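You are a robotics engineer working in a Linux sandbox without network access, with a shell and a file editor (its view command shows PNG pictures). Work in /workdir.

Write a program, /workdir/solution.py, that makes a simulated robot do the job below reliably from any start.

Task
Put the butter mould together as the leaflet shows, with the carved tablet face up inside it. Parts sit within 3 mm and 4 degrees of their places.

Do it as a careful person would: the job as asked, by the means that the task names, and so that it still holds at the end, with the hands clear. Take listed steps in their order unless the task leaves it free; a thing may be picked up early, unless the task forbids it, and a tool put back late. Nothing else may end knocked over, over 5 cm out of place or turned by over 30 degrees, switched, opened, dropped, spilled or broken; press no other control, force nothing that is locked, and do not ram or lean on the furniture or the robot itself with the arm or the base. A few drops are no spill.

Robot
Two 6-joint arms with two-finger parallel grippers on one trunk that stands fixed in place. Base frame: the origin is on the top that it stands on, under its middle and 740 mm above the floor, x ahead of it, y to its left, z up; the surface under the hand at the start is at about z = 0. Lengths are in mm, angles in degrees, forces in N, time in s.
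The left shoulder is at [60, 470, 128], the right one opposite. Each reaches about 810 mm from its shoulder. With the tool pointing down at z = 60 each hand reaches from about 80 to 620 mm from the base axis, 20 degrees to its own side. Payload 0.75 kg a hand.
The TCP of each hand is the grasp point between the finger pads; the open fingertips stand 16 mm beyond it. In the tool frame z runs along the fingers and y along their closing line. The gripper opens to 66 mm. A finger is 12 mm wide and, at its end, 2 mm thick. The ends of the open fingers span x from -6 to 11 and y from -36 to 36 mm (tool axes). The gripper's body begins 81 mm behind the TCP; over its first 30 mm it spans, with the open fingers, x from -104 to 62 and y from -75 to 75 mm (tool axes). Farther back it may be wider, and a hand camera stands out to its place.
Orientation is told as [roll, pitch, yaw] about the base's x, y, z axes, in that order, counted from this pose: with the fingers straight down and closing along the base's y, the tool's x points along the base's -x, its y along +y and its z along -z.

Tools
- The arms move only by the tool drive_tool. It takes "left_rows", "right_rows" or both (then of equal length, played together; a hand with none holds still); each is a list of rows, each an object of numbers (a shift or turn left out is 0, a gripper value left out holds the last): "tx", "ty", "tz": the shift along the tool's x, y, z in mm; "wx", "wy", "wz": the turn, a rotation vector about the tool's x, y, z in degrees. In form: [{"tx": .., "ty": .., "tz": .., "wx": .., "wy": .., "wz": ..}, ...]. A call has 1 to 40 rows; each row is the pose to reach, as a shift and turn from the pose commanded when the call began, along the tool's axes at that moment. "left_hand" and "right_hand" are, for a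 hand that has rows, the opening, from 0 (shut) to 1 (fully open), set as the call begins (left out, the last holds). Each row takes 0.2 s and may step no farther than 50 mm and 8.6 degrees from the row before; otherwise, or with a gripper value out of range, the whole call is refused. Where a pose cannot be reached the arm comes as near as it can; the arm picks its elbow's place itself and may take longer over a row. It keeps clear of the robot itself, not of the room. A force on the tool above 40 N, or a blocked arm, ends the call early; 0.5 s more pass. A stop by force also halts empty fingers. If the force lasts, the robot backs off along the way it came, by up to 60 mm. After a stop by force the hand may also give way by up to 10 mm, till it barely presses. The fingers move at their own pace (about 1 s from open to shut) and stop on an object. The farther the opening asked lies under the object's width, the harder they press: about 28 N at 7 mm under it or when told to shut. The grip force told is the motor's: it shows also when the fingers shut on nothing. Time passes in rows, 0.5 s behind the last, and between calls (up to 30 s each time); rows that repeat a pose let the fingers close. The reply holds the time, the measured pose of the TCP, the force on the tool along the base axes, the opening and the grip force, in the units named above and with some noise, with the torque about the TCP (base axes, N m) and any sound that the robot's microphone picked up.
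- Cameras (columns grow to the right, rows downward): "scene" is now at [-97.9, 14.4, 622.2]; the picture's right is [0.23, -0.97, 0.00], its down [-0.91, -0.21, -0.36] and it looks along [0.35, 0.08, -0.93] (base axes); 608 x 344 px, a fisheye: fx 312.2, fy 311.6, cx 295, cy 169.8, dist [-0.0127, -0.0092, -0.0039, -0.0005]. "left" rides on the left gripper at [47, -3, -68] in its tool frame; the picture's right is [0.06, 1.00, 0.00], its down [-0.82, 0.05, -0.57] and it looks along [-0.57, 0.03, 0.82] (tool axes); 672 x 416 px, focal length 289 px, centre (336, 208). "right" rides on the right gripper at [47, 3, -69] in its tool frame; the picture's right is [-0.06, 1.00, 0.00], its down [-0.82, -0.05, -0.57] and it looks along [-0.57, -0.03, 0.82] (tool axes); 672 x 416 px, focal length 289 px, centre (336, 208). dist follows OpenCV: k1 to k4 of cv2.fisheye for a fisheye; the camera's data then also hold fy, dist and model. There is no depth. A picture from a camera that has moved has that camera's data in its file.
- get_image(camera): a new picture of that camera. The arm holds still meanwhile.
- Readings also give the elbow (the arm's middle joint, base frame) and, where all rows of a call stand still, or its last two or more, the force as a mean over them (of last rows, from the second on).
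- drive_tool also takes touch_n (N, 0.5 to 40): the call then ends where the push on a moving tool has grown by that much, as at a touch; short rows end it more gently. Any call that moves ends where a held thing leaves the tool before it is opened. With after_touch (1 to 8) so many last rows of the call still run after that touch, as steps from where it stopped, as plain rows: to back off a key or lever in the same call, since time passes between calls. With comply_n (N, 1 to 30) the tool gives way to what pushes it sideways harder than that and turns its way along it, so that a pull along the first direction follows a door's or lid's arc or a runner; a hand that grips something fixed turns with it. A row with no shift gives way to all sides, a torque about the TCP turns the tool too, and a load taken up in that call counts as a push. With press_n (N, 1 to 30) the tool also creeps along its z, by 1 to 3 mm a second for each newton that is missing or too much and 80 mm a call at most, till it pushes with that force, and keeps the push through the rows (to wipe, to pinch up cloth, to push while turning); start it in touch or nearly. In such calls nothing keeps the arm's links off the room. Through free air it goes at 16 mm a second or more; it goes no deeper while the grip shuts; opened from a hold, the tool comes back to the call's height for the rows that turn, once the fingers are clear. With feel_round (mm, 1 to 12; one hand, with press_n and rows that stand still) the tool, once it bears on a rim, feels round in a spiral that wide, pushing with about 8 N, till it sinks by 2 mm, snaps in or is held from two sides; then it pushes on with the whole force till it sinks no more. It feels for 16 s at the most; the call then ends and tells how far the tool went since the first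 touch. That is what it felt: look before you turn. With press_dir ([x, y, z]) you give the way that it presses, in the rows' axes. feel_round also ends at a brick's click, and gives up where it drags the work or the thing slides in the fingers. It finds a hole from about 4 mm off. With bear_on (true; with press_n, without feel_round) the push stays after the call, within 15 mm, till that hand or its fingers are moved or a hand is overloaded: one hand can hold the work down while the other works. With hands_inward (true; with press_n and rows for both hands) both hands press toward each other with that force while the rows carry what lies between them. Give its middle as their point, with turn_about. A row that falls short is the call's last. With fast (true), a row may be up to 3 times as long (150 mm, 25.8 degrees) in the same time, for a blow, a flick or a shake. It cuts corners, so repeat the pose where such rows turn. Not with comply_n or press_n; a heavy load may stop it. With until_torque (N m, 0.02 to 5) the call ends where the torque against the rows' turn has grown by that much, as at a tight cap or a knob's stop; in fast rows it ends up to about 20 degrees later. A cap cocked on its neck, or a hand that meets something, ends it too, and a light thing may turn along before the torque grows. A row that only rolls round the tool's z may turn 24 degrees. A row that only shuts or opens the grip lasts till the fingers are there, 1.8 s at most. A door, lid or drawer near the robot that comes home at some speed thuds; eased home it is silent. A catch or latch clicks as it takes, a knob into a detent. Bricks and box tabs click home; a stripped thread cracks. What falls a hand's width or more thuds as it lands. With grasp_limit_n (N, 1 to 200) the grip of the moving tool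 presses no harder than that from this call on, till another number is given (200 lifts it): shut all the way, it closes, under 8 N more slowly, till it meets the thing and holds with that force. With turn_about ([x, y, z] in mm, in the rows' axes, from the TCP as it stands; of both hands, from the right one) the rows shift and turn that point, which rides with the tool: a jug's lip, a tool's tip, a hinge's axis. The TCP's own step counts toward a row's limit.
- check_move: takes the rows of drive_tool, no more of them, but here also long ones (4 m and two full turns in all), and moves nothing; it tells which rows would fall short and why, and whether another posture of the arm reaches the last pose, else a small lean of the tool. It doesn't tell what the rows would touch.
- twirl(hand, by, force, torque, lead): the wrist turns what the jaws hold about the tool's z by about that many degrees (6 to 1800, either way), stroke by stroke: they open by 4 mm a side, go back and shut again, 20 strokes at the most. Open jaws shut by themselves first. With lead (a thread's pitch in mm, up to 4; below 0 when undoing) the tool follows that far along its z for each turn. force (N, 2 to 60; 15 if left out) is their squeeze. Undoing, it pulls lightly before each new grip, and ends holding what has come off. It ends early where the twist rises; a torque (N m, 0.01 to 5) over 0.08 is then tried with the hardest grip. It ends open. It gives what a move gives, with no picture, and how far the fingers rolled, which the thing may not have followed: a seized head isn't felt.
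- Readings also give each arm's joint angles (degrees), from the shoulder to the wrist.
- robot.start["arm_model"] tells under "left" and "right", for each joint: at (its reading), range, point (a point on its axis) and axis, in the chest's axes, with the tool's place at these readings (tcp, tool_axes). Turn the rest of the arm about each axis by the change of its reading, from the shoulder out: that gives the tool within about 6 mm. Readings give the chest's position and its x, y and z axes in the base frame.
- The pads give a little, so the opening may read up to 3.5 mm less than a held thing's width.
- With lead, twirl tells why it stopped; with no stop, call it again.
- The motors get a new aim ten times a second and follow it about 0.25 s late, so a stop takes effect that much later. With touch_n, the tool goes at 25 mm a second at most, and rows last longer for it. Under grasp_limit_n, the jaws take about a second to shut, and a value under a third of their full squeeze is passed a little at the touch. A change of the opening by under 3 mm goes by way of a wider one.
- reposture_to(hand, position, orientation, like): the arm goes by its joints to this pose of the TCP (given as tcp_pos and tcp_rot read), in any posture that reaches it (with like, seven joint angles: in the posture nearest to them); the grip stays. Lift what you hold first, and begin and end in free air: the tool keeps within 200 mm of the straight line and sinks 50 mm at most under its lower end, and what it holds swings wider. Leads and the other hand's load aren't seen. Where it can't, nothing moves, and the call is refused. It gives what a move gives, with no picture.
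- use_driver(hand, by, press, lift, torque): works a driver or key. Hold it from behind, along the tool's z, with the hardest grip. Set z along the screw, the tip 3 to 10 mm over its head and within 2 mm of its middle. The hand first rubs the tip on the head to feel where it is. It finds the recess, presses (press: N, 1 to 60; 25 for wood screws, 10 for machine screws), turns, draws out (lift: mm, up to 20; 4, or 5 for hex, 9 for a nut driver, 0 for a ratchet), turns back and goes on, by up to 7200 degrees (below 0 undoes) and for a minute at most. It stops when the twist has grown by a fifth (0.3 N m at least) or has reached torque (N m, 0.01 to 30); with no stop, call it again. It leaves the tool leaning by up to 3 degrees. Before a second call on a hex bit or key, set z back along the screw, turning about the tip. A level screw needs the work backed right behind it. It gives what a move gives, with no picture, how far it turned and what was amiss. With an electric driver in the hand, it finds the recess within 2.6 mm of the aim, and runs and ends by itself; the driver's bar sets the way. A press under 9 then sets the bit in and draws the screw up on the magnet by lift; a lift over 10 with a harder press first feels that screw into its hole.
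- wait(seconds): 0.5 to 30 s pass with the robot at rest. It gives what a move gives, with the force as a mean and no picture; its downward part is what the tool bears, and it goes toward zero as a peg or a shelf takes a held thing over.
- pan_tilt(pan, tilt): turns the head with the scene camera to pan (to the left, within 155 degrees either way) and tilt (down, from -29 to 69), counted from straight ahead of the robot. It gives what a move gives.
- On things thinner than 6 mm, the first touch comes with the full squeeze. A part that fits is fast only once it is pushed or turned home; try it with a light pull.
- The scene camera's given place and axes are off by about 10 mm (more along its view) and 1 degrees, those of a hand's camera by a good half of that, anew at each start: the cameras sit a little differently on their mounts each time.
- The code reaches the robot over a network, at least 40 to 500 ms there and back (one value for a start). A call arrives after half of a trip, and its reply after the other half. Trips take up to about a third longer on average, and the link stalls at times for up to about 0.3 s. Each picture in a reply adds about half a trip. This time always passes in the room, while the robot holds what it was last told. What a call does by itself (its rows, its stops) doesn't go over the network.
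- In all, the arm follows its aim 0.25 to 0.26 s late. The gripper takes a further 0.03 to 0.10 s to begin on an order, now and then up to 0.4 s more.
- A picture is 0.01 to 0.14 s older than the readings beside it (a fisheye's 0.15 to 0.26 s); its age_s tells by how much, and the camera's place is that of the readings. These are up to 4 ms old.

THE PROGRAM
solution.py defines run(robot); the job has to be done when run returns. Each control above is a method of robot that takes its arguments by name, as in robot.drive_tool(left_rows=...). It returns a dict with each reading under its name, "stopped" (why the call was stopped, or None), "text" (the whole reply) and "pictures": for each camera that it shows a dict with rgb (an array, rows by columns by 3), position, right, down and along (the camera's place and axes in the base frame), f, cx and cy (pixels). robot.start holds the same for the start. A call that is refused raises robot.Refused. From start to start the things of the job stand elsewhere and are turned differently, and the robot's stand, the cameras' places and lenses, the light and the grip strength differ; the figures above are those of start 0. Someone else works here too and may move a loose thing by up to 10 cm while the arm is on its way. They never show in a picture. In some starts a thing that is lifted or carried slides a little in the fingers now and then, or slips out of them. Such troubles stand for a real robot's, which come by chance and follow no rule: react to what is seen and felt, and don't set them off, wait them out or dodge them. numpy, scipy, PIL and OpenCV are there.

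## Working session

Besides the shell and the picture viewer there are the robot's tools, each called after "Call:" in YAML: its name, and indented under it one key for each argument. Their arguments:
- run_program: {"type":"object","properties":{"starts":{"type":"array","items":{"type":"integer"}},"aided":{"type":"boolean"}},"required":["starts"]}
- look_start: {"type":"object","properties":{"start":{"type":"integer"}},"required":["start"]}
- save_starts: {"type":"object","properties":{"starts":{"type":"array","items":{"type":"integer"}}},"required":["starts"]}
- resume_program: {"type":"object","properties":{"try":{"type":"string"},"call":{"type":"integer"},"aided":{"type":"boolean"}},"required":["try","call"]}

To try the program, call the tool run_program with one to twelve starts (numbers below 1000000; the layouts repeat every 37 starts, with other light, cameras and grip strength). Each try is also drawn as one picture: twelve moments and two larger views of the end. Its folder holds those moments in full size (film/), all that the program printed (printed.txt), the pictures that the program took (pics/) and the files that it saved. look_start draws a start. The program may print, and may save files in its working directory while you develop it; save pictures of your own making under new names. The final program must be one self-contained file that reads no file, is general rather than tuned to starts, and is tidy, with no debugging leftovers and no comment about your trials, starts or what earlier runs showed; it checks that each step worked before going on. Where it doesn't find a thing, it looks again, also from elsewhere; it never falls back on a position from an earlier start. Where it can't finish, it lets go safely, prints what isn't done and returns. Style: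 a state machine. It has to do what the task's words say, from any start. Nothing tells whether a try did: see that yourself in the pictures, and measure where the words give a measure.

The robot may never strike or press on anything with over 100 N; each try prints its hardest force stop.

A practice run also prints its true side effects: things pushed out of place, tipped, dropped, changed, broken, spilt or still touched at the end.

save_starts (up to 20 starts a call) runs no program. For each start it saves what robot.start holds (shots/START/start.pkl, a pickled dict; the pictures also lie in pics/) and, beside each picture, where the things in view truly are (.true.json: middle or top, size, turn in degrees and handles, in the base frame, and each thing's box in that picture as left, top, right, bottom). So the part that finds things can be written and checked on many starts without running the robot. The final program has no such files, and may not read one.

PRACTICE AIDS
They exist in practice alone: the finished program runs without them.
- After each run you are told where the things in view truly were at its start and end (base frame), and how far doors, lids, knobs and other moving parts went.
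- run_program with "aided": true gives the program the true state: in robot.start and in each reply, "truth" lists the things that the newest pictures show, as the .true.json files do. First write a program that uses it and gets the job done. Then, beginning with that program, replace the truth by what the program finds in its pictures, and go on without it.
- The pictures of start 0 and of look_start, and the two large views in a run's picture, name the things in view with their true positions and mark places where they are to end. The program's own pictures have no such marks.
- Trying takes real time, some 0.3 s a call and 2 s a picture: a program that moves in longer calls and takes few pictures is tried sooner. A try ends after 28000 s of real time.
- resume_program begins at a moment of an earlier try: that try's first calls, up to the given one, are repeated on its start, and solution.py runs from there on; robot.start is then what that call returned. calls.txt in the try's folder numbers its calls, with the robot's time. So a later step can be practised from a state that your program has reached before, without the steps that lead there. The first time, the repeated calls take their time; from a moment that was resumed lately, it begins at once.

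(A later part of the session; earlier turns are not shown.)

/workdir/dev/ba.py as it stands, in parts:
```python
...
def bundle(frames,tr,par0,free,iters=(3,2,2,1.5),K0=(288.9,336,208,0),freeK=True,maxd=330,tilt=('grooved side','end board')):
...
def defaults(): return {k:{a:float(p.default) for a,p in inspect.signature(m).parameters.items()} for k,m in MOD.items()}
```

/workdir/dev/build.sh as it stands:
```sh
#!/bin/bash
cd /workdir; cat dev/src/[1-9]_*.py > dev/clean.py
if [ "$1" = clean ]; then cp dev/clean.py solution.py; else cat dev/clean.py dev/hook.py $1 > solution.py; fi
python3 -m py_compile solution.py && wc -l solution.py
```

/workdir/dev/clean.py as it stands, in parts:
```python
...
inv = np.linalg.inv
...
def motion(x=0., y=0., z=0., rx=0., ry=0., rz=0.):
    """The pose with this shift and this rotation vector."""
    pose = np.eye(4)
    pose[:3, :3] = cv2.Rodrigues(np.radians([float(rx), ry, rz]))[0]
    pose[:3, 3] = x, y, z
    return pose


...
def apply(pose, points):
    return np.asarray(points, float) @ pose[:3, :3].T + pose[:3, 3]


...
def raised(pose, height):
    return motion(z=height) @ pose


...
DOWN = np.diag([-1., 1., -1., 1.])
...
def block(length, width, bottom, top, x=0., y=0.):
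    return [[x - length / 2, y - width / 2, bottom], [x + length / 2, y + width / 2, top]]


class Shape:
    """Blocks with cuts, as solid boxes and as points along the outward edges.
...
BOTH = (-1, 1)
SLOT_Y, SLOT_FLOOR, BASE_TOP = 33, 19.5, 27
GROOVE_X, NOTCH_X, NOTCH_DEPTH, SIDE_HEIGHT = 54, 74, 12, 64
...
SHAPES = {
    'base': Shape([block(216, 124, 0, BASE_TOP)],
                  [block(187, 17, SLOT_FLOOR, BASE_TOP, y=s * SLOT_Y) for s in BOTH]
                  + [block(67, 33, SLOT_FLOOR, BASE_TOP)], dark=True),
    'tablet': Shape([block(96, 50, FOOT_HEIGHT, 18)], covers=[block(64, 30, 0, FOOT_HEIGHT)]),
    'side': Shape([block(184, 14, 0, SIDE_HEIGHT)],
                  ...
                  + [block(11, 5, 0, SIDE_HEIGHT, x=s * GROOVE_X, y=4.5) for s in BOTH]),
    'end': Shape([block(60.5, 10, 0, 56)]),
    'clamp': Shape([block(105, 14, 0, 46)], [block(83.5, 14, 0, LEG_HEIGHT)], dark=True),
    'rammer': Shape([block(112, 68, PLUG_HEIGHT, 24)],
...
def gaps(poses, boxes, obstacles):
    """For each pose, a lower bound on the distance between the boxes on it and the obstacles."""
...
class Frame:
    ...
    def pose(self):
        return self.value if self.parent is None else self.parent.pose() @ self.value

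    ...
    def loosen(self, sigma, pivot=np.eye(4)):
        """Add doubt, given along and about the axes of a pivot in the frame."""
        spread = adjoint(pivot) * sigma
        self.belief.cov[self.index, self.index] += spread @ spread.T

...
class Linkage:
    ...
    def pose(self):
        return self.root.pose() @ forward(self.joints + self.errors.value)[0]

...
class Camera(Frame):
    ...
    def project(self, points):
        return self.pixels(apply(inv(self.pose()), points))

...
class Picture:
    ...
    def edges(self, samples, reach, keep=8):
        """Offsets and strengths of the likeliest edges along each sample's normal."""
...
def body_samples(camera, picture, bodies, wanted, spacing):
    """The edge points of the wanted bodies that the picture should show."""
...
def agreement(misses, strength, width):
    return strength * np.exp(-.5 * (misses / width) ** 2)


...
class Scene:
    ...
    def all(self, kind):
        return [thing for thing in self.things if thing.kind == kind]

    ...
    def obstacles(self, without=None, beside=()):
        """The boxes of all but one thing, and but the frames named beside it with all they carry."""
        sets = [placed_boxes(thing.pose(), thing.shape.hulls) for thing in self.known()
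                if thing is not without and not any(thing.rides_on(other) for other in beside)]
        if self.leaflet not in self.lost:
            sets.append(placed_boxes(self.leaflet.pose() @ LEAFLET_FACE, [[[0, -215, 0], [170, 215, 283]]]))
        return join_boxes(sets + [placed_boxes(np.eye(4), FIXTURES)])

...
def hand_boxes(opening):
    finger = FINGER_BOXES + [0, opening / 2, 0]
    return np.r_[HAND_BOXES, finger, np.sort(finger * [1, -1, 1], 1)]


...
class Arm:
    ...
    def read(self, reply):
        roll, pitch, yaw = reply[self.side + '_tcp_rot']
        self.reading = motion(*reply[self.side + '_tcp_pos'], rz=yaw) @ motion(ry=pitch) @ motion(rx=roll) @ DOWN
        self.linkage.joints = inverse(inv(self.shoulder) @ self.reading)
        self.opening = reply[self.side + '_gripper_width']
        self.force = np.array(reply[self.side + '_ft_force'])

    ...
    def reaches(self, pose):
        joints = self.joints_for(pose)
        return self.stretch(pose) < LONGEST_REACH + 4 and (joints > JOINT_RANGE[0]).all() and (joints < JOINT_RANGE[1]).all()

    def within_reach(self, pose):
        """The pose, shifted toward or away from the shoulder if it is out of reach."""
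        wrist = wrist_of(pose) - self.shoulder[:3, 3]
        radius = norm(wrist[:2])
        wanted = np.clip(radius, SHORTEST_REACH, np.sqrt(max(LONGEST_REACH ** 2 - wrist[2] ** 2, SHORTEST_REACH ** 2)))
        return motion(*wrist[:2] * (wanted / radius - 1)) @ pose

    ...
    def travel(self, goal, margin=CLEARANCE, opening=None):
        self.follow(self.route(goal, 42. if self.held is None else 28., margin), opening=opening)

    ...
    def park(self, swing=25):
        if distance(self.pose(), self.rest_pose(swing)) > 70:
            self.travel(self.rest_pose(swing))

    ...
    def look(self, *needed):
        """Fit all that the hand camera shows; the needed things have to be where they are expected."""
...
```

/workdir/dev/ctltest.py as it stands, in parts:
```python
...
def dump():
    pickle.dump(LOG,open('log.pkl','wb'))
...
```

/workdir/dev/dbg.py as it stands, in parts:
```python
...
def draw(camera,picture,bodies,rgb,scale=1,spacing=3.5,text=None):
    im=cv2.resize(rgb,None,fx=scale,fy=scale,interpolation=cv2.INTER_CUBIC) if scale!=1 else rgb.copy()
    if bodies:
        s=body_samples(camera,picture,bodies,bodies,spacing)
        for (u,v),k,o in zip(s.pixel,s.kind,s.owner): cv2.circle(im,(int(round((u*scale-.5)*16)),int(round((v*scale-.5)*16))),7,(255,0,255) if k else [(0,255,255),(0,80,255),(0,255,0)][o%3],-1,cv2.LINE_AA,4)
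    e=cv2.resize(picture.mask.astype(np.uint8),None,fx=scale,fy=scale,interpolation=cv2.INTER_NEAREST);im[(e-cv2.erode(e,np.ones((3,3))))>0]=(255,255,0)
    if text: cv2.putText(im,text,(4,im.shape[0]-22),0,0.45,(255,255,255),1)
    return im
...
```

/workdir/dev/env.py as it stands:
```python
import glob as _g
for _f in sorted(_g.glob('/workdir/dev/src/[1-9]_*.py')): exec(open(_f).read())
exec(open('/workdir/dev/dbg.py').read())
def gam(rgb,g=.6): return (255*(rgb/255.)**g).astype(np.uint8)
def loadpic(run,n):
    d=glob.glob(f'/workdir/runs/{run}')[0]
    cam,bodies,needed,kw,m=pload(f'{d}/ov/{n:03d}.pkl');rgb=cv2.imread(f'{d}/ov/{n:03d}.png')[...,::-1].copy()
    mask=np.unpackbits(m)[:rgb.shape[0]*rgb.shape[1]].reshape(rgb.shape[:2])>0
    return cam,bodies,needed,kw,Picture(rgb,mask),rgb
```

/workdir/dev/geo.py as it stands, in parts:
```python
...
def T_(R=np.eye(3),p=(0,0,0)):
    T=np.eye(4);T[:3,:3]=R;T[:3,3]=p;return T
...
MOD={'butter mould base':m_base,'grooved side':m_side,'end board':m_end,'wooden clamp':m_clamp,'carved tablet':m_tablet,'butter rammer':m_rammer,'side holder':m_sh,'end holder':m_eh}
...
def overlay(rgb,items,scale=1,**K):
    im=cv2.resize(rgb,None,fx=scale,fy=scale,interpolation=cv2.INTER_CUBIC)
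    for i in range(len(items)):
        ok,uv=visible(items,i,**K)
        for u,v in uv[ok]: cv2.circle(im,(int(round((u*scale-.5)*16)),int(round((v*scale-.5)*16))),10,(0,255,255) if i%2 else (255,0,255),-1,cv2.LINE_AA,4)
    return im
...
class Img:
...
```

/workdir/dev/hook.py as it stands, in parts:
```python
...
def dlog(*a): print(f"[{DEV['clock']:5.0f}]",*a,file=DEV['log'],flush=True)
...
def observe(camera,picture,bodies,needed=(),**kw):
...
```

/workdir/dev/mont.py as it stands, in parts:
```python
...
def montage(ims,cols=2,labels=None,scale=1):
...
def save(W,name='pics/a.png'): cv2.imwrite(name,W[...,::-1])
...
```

View /workdir/pics/a.png

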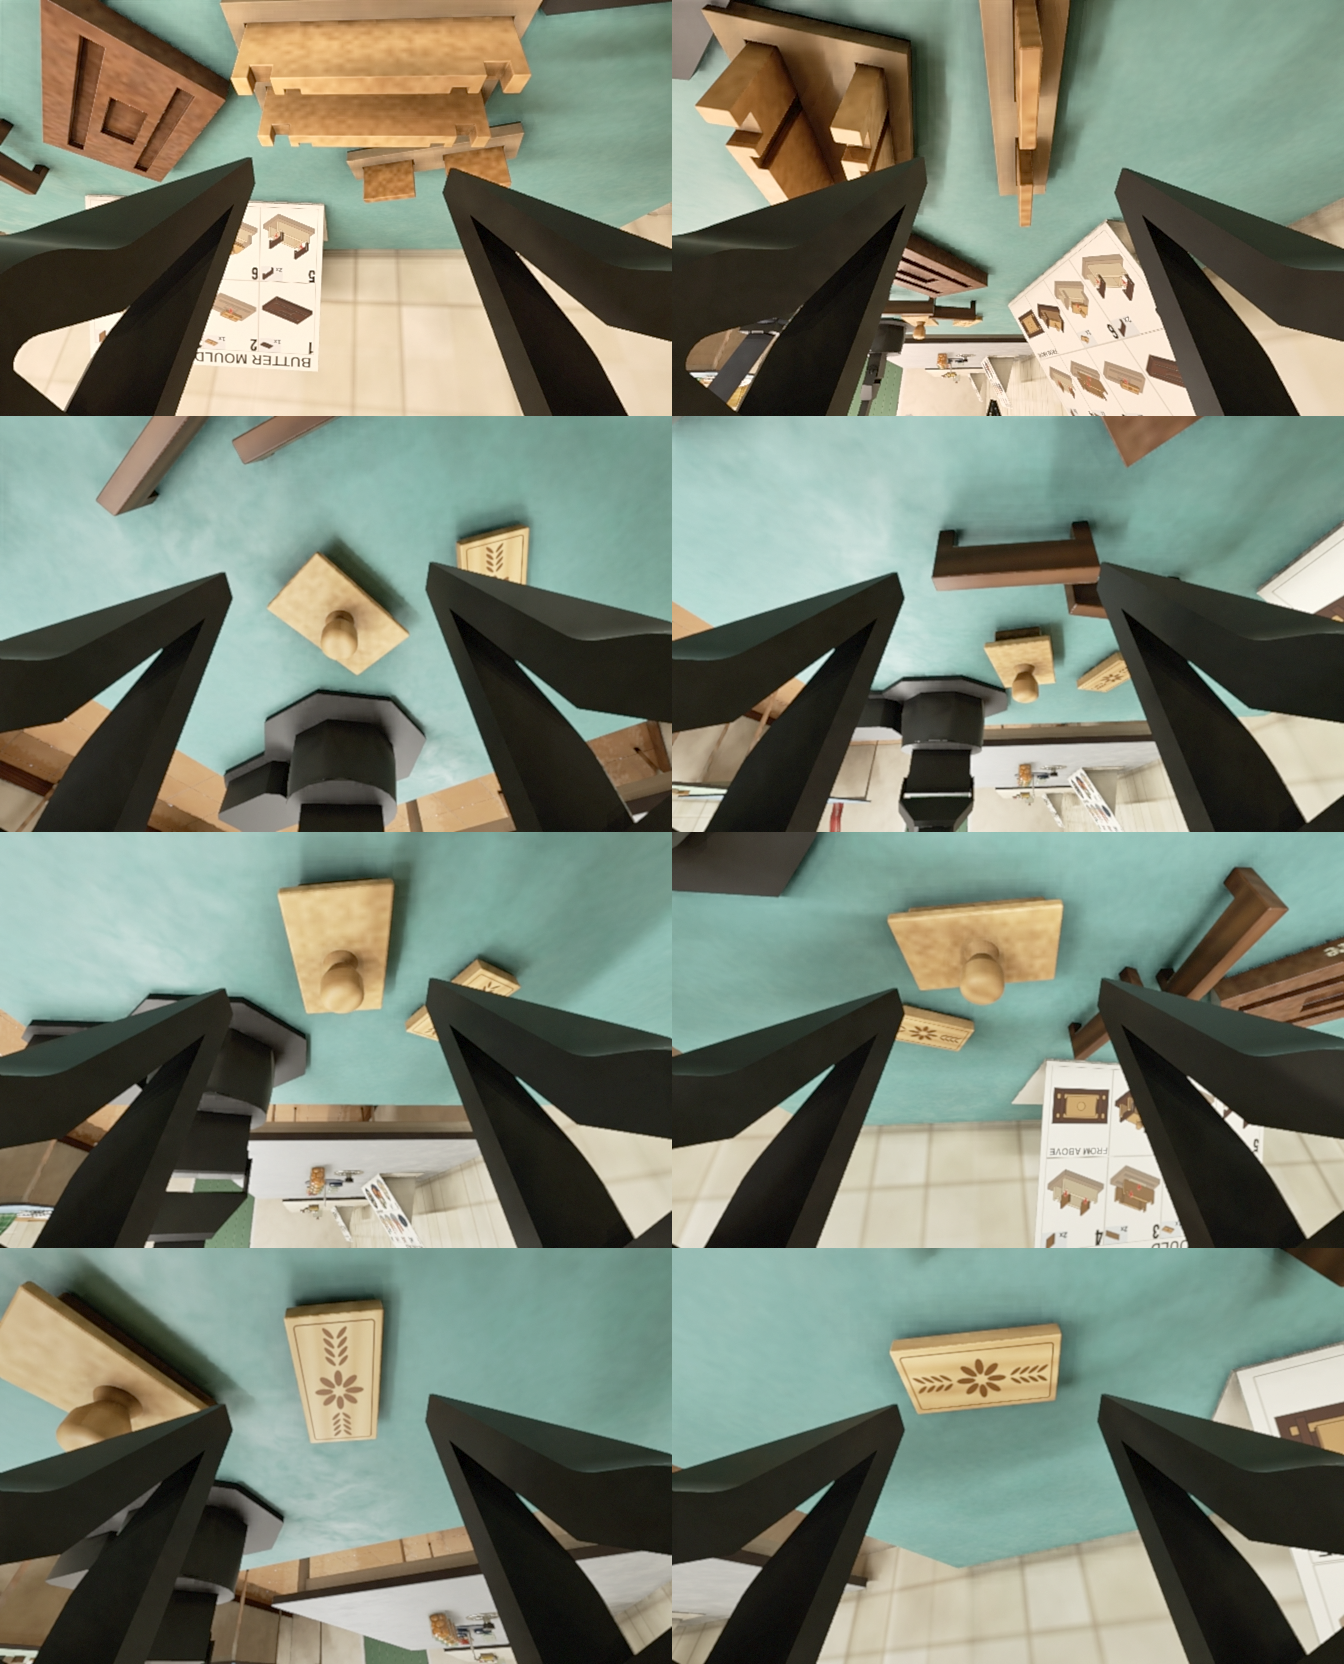

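```bash
cd /workdir; python3 - <<'E'
import re
p='dev/src/1_geometry.py';s=open(p).read()
s=s.replace("SLOT_Y, SLOT_FLOOR, BASE_TOP = 33, 19.5, 27","SLOT_Y, SLOT_FLOOR, BASE_TOP = 33, 20, 27")
s=s.replace("block(187, 17, SLOT_FLOOR","block(185, 15, SLOT_FLOOR").replace("block(67, 33,","block(71, 31,").replace("block(64, 30, 0, FOOT","block(70, 30, 0, FOOT")
s=s.replace("block(60.5, 10","block(61, 10").replace("block(83.5, 14","block(81, 14")
open(p,'w').write(s)
E
cat > dev/x1.py <<'E'
RESUME='010_start1/st/39_choose.pkl'
def experiment(job):
    sc=job.scene;L,R=job.arms
    L.park()
    for arm,part,turns in ((R,sc.all('tablet')[0],(90,270,0,180)),(R,sc.all('rammer')[0],(90,270,0,180)),(R,sc.all('clamp')[0],(90,270)),(R,sc.all('clamp')[1],(90,270)),(L,sc.all('end')[0],(90,270)),(L,sc.all('side')[0],(90,270)),(L,sc.base,(0,90,180,270))):
        if arm is L: R.park()
        first=True
        for turn in turns:
            for tilt,back,z in((38,60,55),(38,60,75),(25,50,85),(25,50,110)):
                P=part.pose()@motion(rz=turn)@motion(-back,0,z,ry=-tilt)@DOWN
                if arm.reaches(P) and gaps([P],hand_boxes(66),sc.obstacles())[0]>14:
                    try:
                        if first: arm.travel(arm.within_reach(raised(part.pose()@motion(rz=turn)@motion(-45)@DOWN,160)),opening=66);arm.look(part);first=False
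                        arm.travel(P);dlog('VIEW',part.kind,turn,tilt,z);arm.look(part)
                    except Trouble as t: dlog('fail',repr(t))
                    break
E
dev/build.sh dev/x1.py
```

```text
1501 solution.py
```

Call:
resume_program:
  try: "010_start1"
  call: 39

```text
start 1: the program ran to its end; ended at 164 s after 33 calls; force stops 0; side effects: none; picture: runs/011_start1/film.png
truly, at the start (base frame, mm): butter mould base middle [214.0, 55.0, 14.0], turned -51.0 degrees; carved tablet middle [307.0, -358.0, 9.0], turned -112.0 degrees; grooved side middle [155.0, 311.0, 38.0], turned -95.0 degrees; end board middle [310.0, 417.0, 34.0], turned -79.0 degrees; wooden clamp middle [177.0, -126.0, 23.0], turned -88.0 degrees; grooved side middle [211.0, 306.0, 38.0], turned -95.0 degrees; end board middle [329.0, 323.0, 34.0], turned -79.0 degrees; wooden clamp middle [269.0, -173.0, 23.0], turned -104.0 degrees; butter rammer middle [187.0, -300.0, 32.0], turned -81.0 degrees; end holder middle [319.0, 370.0, 8.0], turned -79.0 degrees; side holder middle [183.0, 309.0, 8.0], turned -95.0 degrees; leaflet middle [523.0, -6.0, 133.0], turned -98.0 degrees
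truly, at the end (base frame, mm): butter mould base middle [216.0, 11.0, 14.0], turned 0.0 degrees; carved tablet middle [307.0, -358.0, 9.0], turned -112.0 degrees; grooved side middle [155.0, 311.0, 38.0], turned -95.0 degrees; end board middle [310.0, 417.0, 34.0], turned -79.0 degrees; wooden clamp middle [177.0, -126.0, 23.0], turned -88.0 degrees; grooved side middle [211.0, 306.0, 38.0], turned -95.0 degrees; end board middle [329.0, 323.0, 34.0], turned -79.0 degrees; wooden clamp middle [269.0, -173.0, 23.0], turned -104.0 degrees; butter rammer middle [187.0, -300.0, 32.0], turned -81.0 degrees; end holder middle [319.0, 370.0, 8.0], turned -79.0 degrees; leaflet middle [523.0, -6.0, 133.0], turned -98.0 degrees; side holder middle [183.0, 309.0, 8.0], turned -95.0 degrees
  File "solution.py", line 1491, in experiment
    if arm is L: R.park()
                 ~~~~~~^^
  File "solution.py", line 966, in park
    self.travel(self.rest_pose(swing))
    ~~~~~~~~~~~^^^^^^^^^^^^^^^^^^^^^^^
  File "solution.py", line 941, in travel
    self.follow(self.route(goal, 42. if self.held is None else 28., margin), opening=opening)
                ~~~~~~~~~~^^^^^^^^^^^^^^^^^^^^^^^^^^^^^^^^^^^^^^^^^^^^^^^^^
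  File "solution.py", line 882, in route
    raise Trouble('there is no clear way for the %s arm' % self.side)
<run_path>.Trouble: there is no clear way for the right arm

cpu 10 real 209
```

```bash
cd /workdir; cut -c1-220 runs/011_start1/dev.txt | head -40
```

```text
[   72]   pic 1 call 42 (0.7s) base:38/0.92 ramm:128/0.87 *tabl:146/0.97 clam:40/0.75 clam:70/0.91 [-6.8  0.9  1.3  1.7  2.9  1.6]
[   76] VIEW tablet 90 38 55
[   76]   pic 2 call 44 (0.4s) ramm:117/0.90 *tabl:185/0.99 clam:48/0.83 [ 2.5 -1.3  5.6  0.5 -0.7 -0.3]
[   86] VIEW tablet 270 25 85
[   86]   pic 3 call 47 (0.1s) *tabl:200/1.00 [ 0.5 -0.9 -1.4 -0.2 -0.5 -0.1]
[   92] VIEW tablet 0 38 55
[   92]   pic 4 call 49 (0.3s) base:22/1.00 eh:26/0.85 ramm:118/0.84 *tabl:161/0.99 clam:75/0.84 end:22/0.95 end:15/1.00 [-0.7 -0.  -0.7 -0.3  0.2 -0.2]
[  102] VIEW tablet 180 25 110
[  102]   pic 5 call 52 (0.2s) ramm:171/0.97 *tabl:161/0.99 [-0.5 -0.3  0.2 -0.1 -0.1  0.2]
[  115]   pic 6 call 55 (0.3s) base:93/0.55 *ramm:162/0.93 tabl:61/0.98 clam:97/0.92 clam:150/0.93 [-1.   0.5 -2.7 -0.  -0.  -0.2]
[  119] VIEW rammer 90 38 55
[  119]   pic 7 call 57 (0.2s) *ramm:180/0.90 tabl:31/0.94 clam:45/0.67 [-0.   0.   1.5  0.   0.   0.1]
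[  132] VIEW rammer 180 38 75
[  132]   pic 8 call 60 (0.2s) *ramm:194/0.79 tabl:72/0.94 [-2.1 -0.8 -0.7  0.5 -0.2 -0.2]
[  136]   pic 9 call 62 (0.3s) base:107/1.00 ramm:115/0.96 tabl:95/0.95 *clam:158/0.89 clam:167/0.86 [ 0.8  3.3 -1.   0.2 -0.  -0.1]
[  136] fail Trouble('there is no clear way for the right arm')
[  146] VIEW clamp 270 25 85
[  146]   pic 10 call 65 (0.4s) base:261/0.90 sh:44/0.84 eh:58/0.93 *clam:213/0.85 clam:116/0.78 side:56/0.75 side:23/0.74 end:29/0.90 end:26/0.96 [-0.6  0.5 -0.7 -0.1  0.  -0. ]
[  150]   pic 11 call 67 (0.3s) base:462/0.89 sh:109/0.90 eh:60/0.95 clam:200/0.94 *clam:157/0.92 side:53/0.91 side:37/0.84 end:17/1.00 [ 0.5 -0.4 -1.   0.2 -0.2  0. ]
[  153] VIEW clamp 90 25 85
[  153]   pic 12 call 69 (0.4s) base:409/0.97 sh:70/0.86 eh:66/0.88 clam:277/0.90 *clam:219/0.81 side:56/0.64 side:55/0.71 end:31/0.97 end:28/0.96 [ 0.7  1.  -0.2 -0.  -0.   0. ]
[  164] VIEW clamp 270 38 55
[  164]   pic 13 call 72 (0.4s) base:313/1.00 ramm:41/0.90 tabl:27/0.96 clam:35/0.60 *clam:238/0.78 [ 0.1 -2.7 -0.5  0.1 -0.1  0.3]
[  164] Traceback (most recent call last):
  File "solution.py", line 1481, in run
    if 'experiment' in globals(): experiment(job)
                                  ~~~~~~~~~~^^^^^
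  File "solution.py", line 1491, in experiment
    if arm is L: R.park()
                 ~~~~~~^^
  File "solution.py", line 966, in park
    self.travel(self.rest_pose(swing))
    ~~~~~~~~~~~^^^^^^^^^^^^^^^^^^^^^^^
  File "solution.py", line 941, in travel
    self.follow(self.route(goal, 42. if self.held is None else 28., margin), opening=opening)
                ~~~~~~~~~~^^^^^^^^^^^^^^^^^^^^^^^^^^^^^^^^^^^^^^^^^^^^^^^^^
  File "solution.py", line 882, in route
    raise Trouble('there is no clear way for the %s arm' % self.side)
<run_path>.Trouble: there is no clear way for the right arm
```

```bash
cd /workdir; cat > dev/t.py <<'E'
exec(open('/workdir/dev/env.py').read())
ims=[]
for n in (2,4,7,8,10,13):
    cam,bodies,needed,kw,pic,rgb=loadpic('011_start1',n)
    observe(cam,pic,bodies,needed)
    c=cam.project(apply(needed[0].pose(),[0,0,20]))
    im=draw(cam,pic,bodies,gam(rgb),scale=3,spacing=5)
    x,y=int(np.clip(c[0]*3-380,0,672*3-760)),int(np.clip(c[1]*3-220,0,416*3-440))
    ims.append(im[y:y+440,x:x+760])
save(montage(ims,2))
E
python3 dev/t.py
```

```text
(no output)
```

View /workdir/pics/a.png

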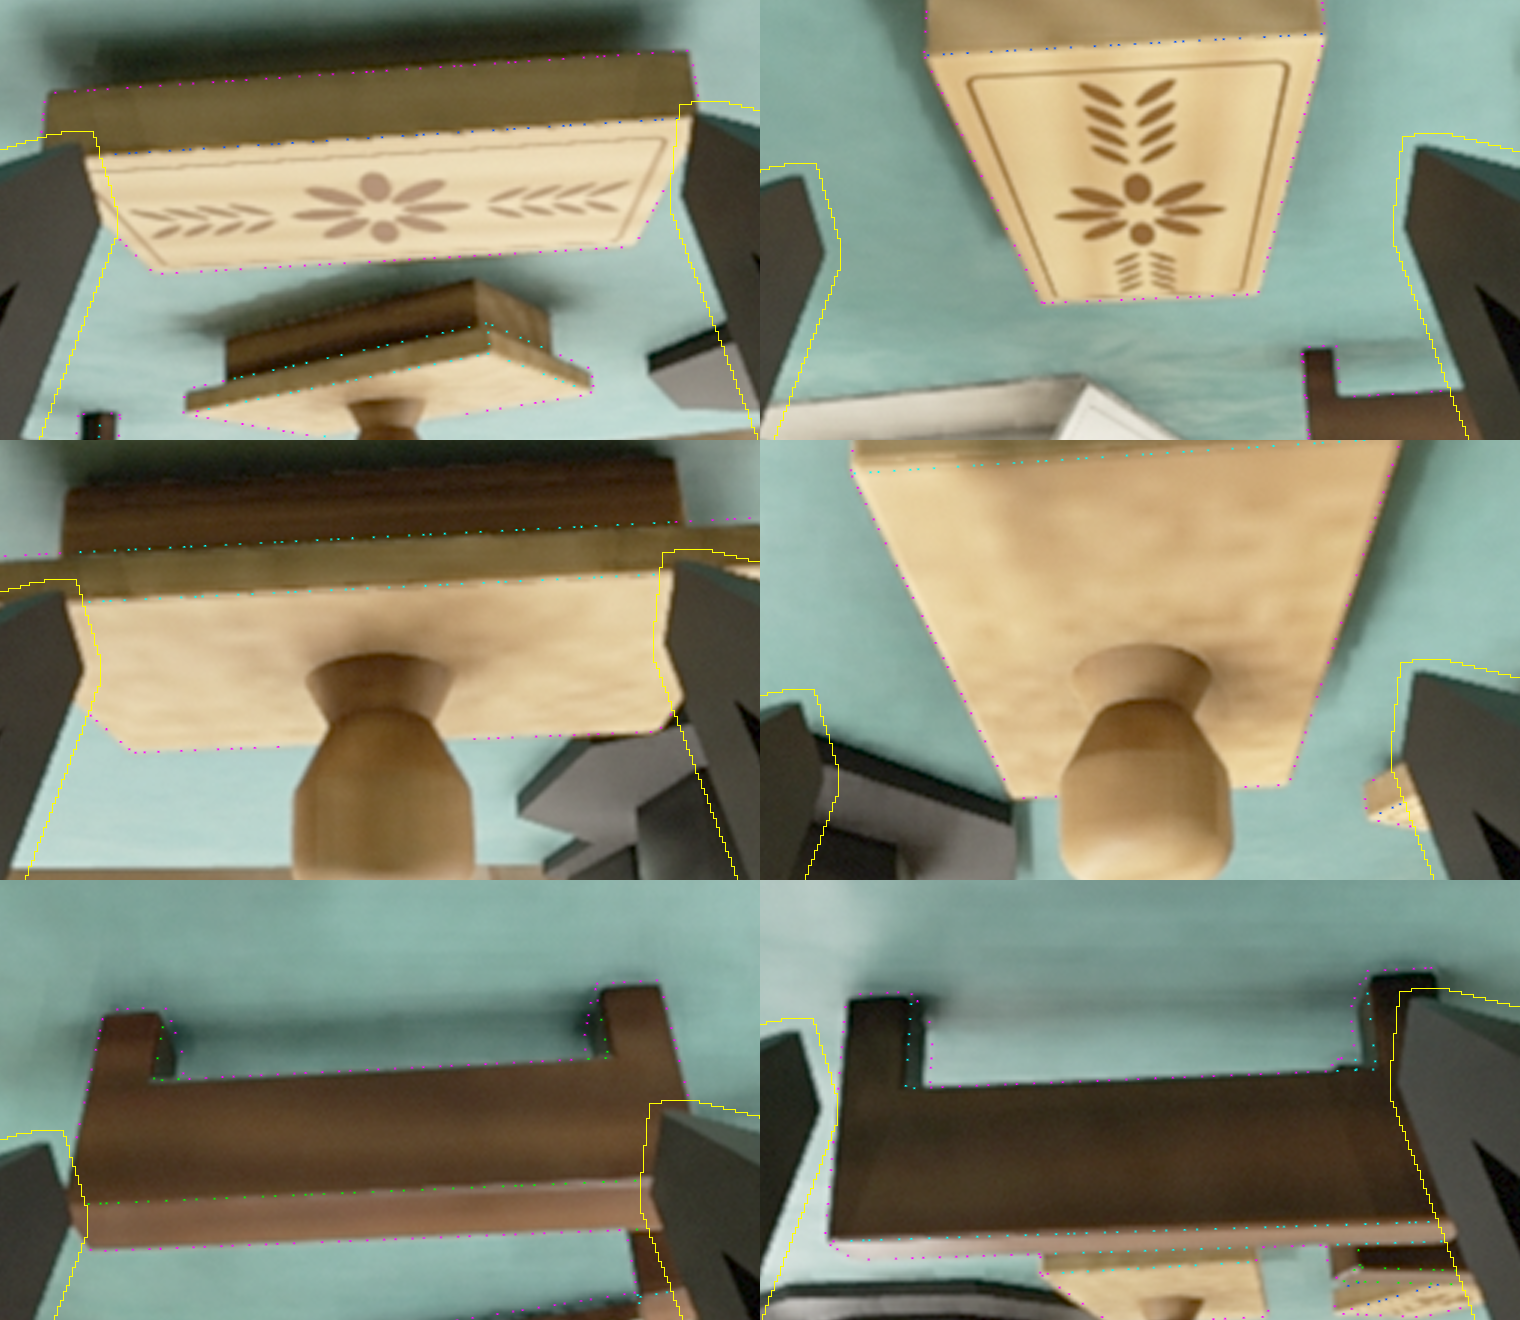

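```bash
cd /workdir; cat > dev/t.py <<'E'
exec(open('/workdir/dev/env.py').read())
out=[]
for n in range(1,14):
    cam,bodies,needed,kw,pic,rgb=loadpic('011_start1',n)
    observe(cam,pic,bodies,needed)
    out.append((rgb,pic.mask,cam.pose(),[(b.kind,b.pose()) for b in bodies],cam.focal*(1+cam.zoom.value/100)))
pickle.dump(out,open('/tmp/v.pkl','wb'));print(out[-1][-1])
E
python3 dev/t.py; cat > dev/t2.py <<'E'
exec(open('/workdir/dev/ba.py').read())
V=pickle.load(open('/tmp/v.pkl','rb'))
N={'butter mould base':'base','carved tablet':'tablet','wooden clamp':'clamp','butter rammer':'rammer'}
N={v:k for k,v in N.items()}
tr=[dict(name=N[k],T=T@(T_(Rz(90)) if k=='clamp' else np.eye(4))) for k,T in V[-1][3] if k in N]
par=defaults()
par['butter mould base'].update(sl=185,sw=15,sd=7,pl=71,pw=31,pd=7);par['wooden clamp'].update(gap=83,h=19);par['carved tablet'].update(fl=70,fh=7)
for fl,fw in((92,46),(86,40)):
    par['butter rammer'].update(fl=fl,fw=fw,fh=16,h=24)
    p,CT,OT,K=bundle([(Img(v[0],v[1]),v[2]) for v in V],tr,par,{'butter mould base':['sl','sw','sd','pd','pl','pw'],'wooden clamp':['l','gap','h'],'carved tablet':['fh'],'butter rammer':['fl','fw','fh','h']},iters=(5,4,3,2,2,1.5),K0=(V[-1][4][0],336,208,0),maxd=260)
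ims=[]
for i in(1,3,6,7,9,12):
    ims.append(overlay((255*(V[i][0]/255)**.6).astype(np.uint8),[(Shape(*MOD[t['name']](**p[t['name']])),inv(CT[i])@T) for t,T in zip(tr,OT)],2,**dict(zip(('f','cx','cy','k'),K)))[:520,280:1080])
save(montage(ims,2))
E
python3 dev/t2.py
```

```text
[288.27 288.27]
5 2770 0.27 [287.9929, 336.9795, 211.1481, 0.0008]
4 2594 0.25 [288.3876, 337.1587, 211.6434, -0.0002]
3 2585 0.231 [289.0415, 336.3469, 210.2494, -0.0003]
2 2587 0.203 [289.4253, 335.8365, 210.2366, 0.0]
2 2591 0.192 [289.573, 335.8084, 210.6864, 0.0002]
1.5 2590 0.174 [289.4067, 335.7431, 210.8561, 0.0002]
butter mould base {'sl': '185.21+-0.32', 'sw': '14.32+-0.18', 'sd': '8.08+-0.27', 'pd': '7.00+-0.60', 'pl': '71.00+-0.60', 'pw': '31.00+-0.60'}
wooden clamp {'l': '107.36+-0.20', 'gap': '84.96+-0.17', 'h': '18.79+-0.07'}
carved tablet {'fh': '6.54+-0.08'}
butter rammer {'fl': '88.94+-0.32', 'fw': '45.86+-0.23', 'fh': '17.58+-0.11', 'h': '24.63+-0.10'}
5 2755 0.269 [285.3244, 335.6954, 209.8946, 0.0012]
4 2743 0.262 [285.3961, 335.825, 210.8244, -0.0012]
3 2735 0.248 [286.1584, 335.9272, 211.3889, -0.0007]
2 2555 0.214 [286.7259, 336.1913, 212.6709, 0.0]
2 2555 0.21 [286.9285, 336.4048, 213.2667, 0.0]
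1.5 2540 0.187 [287.0524, 336.4463, 213.2385, 0.0002]
butter mould base {'sl': '185.16+-0.31', 'sw': '14.78+-0.18', 'sd': '8.03+-0.27', 'pd': '7.00+-0.60', 'pl': '71.00+-0.60', 'pw': '31.00+-0.60'}
wooden clamp {'l': '107.58+-0.20', 'gap': '84.86+-0.17', 'h': '18.70+-0.07'}
carved tablet {'fh': '6.58+-0.08'}
butter rammer {'fl': '85.22+-0.37', 'fw': '36.97+-0.34', 'fh': '17.24+-0.13', 'h': '24.32+-0.13'}
```

View /workdir/pics/a.png

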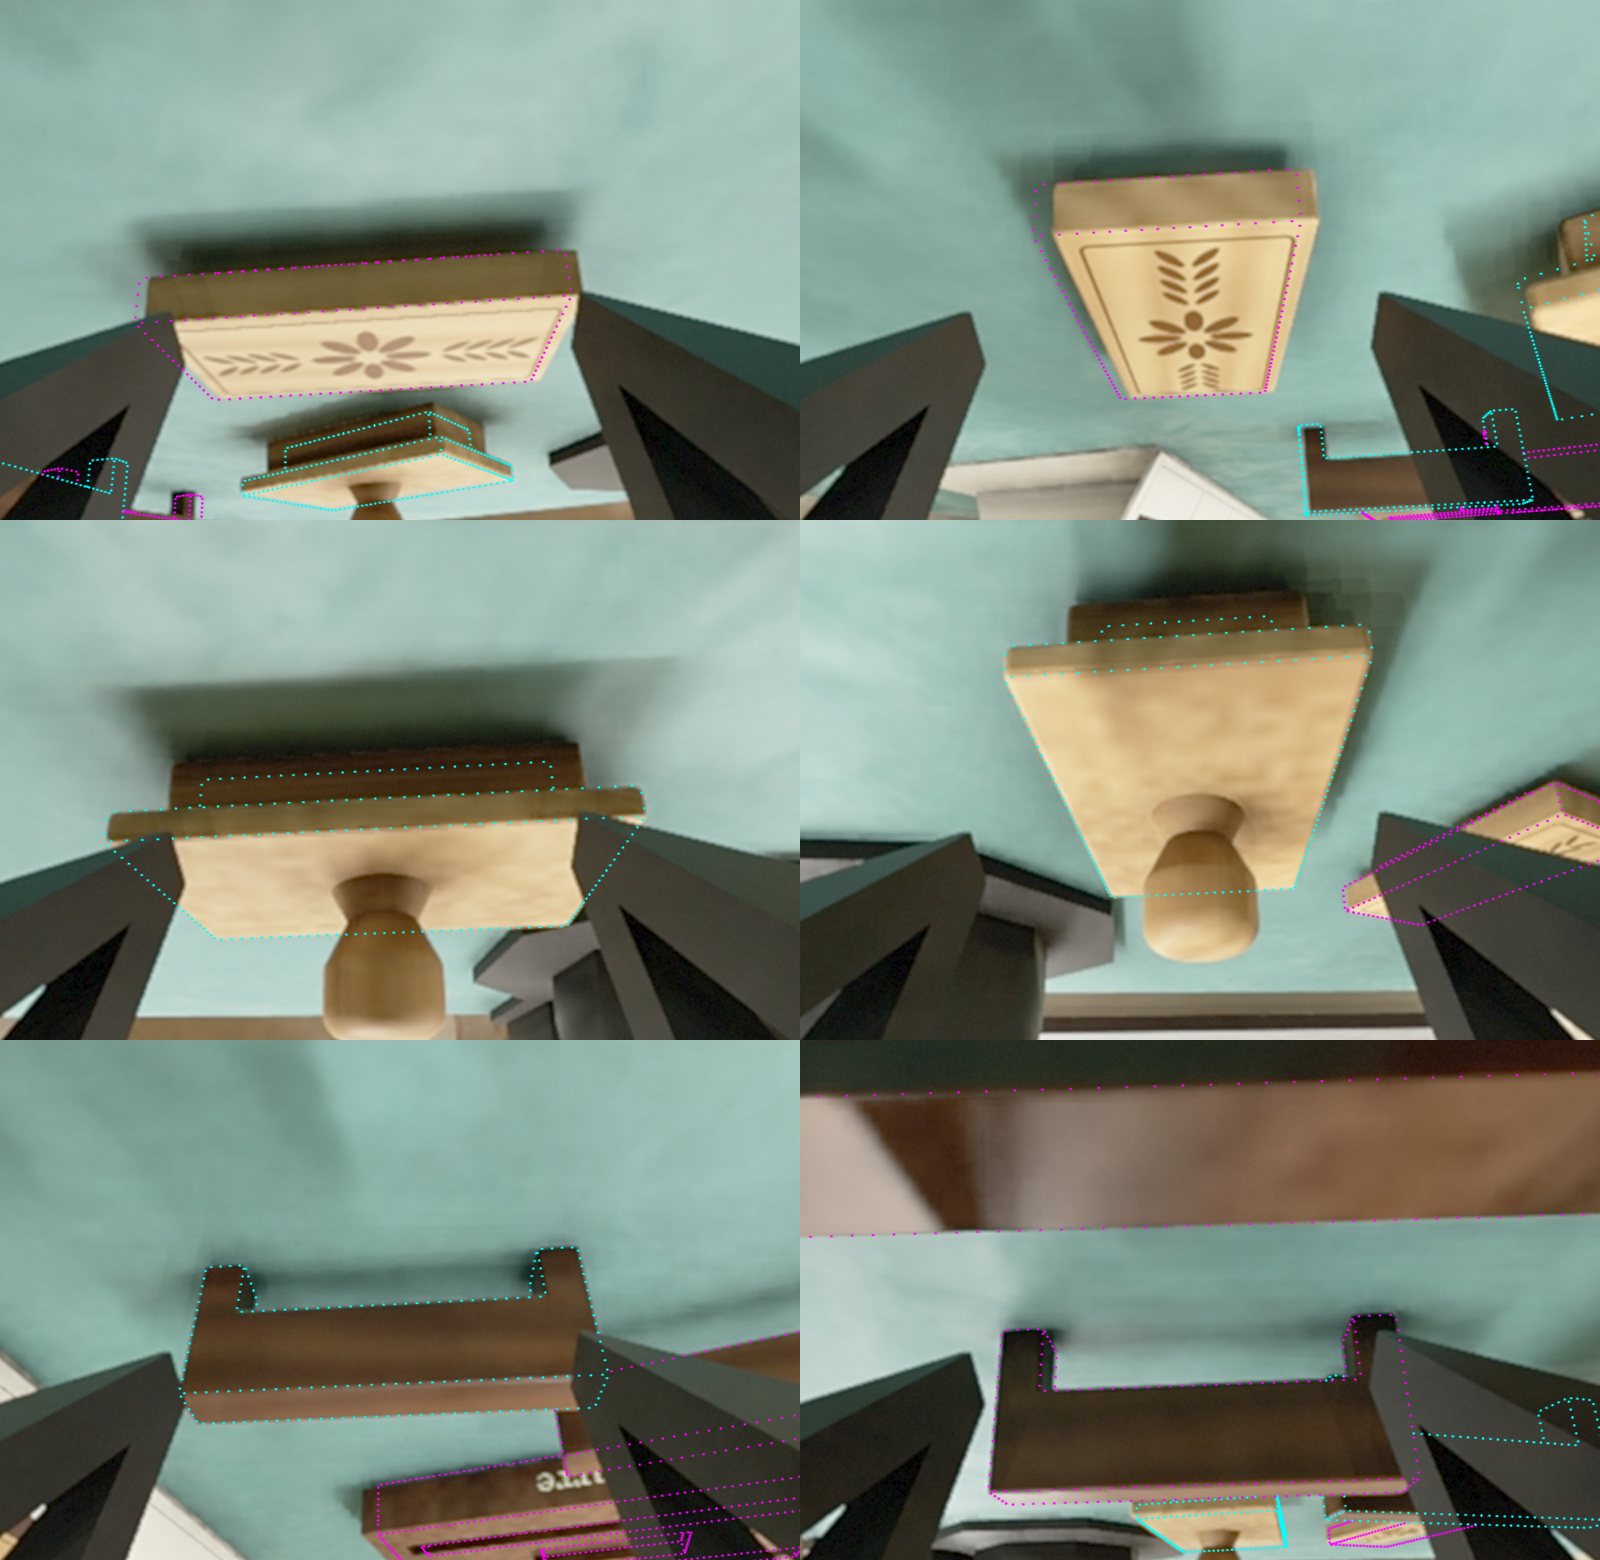

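```bash
cd /workdir; cat > dev/t.py <<'E'
exec(open('/workdir/dev/env.py').read())
ims=[]
for (fl,fw,fh,h) in ((96,50,16,24),(95,49,17,24),(94,48,16,24),(96,50,17,24),(97,51,17,24),(96,50,18,24),(96,50,18,25),(94,48,18,24),(96,50,17,23)):
    SHAPES['rammer']=Shape([block(112,68,fh,h),block(fl,fw,0,fh)],covers=[block(28,28,24,64)])
    r=[]
    for n in (2,4,7,8):
        cam,bodies,needed,kw,pic,rgb=loadpic('011_start1',n)
        b=[b for b in bodies if b.kind=='rammer'][0];b.loosen((1,1,1,.5,.5,.5))
        s=observe(cam,pic,bodies,[b])
        S=body_samples(cam,pic,bodies,[b],2);o,st=pic.edges(S,3);r.append(agreement(o,st,.7).max(1).mean())
        if n>4 and (fl,fw,fh,h) in((96,50,17,24),(94,48,16,24)):ims.append(draw(cam,pic,bodies,gam(rgb),scale=3,spacing=5)[100:640,560:1440])
    print(fl,fw,fh,h,np.round(r,3)*100)
save(montage(ims,2))
for gap,lh,top in((83,19,46),(83,18,46),(82,19,46),(84,19,46),(83,18,45.5),(83,18,45),(83,20,46),(83,18.5,45.5)):
    SHAPES['clamp']=Shape([block(105,14,0,top)],[block(gap,14,0,lh)],dark=True);r=[]
    for n in (9,10,11,12,13):
        cam,bodies,needed,kw,pic,rgb=loadpic('011_start1',n)
        b=needed[0];b.loosen((1,1,1,.5,.5,.5))
        s=observe(cam,pic,bodies,[b])
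        S=body_samples(cam,pic,bodies,[b],2);o,st=pic.edges(S,3);r.append(agreement(o,st,.7).max(1).mean())
    print(gap,lh,top,np.round(r,3)*100,np.mean(r).round(3))
E
python3 dev/t.py
```

```text
96 50 16 24 [56.  57.4 44.3 57.6]
95 49 17 24 [69.1 55.  63.6 71.2]
94 48 16 24 [52.8 58.9 36.6 53.1]
96 50 17 24 [68.9 54.3 65.6 70.7]
97 51 17 24 [67.2 57.1 59.8 70. ]
96 50 18 24 [62.6 68.5 41.  65.2]
96 50 18 25 [71.9 63.7 67.4 77. ]
94 48 18 24 [61.7 61.7 42.5 57.1]
96 50 17 23 [59.8 60.  42.3 60.1]
83 19 46 [61.7 77.8 79.6 77.6 61.4] 0.716
83 18 46 [59.2 63.8 76.1 67.9 58. ] 0.65
82 19 46 [61.4 74.9 78.8 72.4 61.2] 0.698
84 19 46 [61.7 79.6 79.4 78.  61.3] 0.72
83 18 45.5 [61.4 70.2 78.2 75.4 65.5] 0.702
83 18 45 [62.9 78.7 80.5 77.9 64.7] 0.729
83 20 46 [60.7 78.3 78.8 60.6 49.1] 0.655
83 18.5 45.5 [62.2 79.7 80.2 79.1 64.4] 0.731
```

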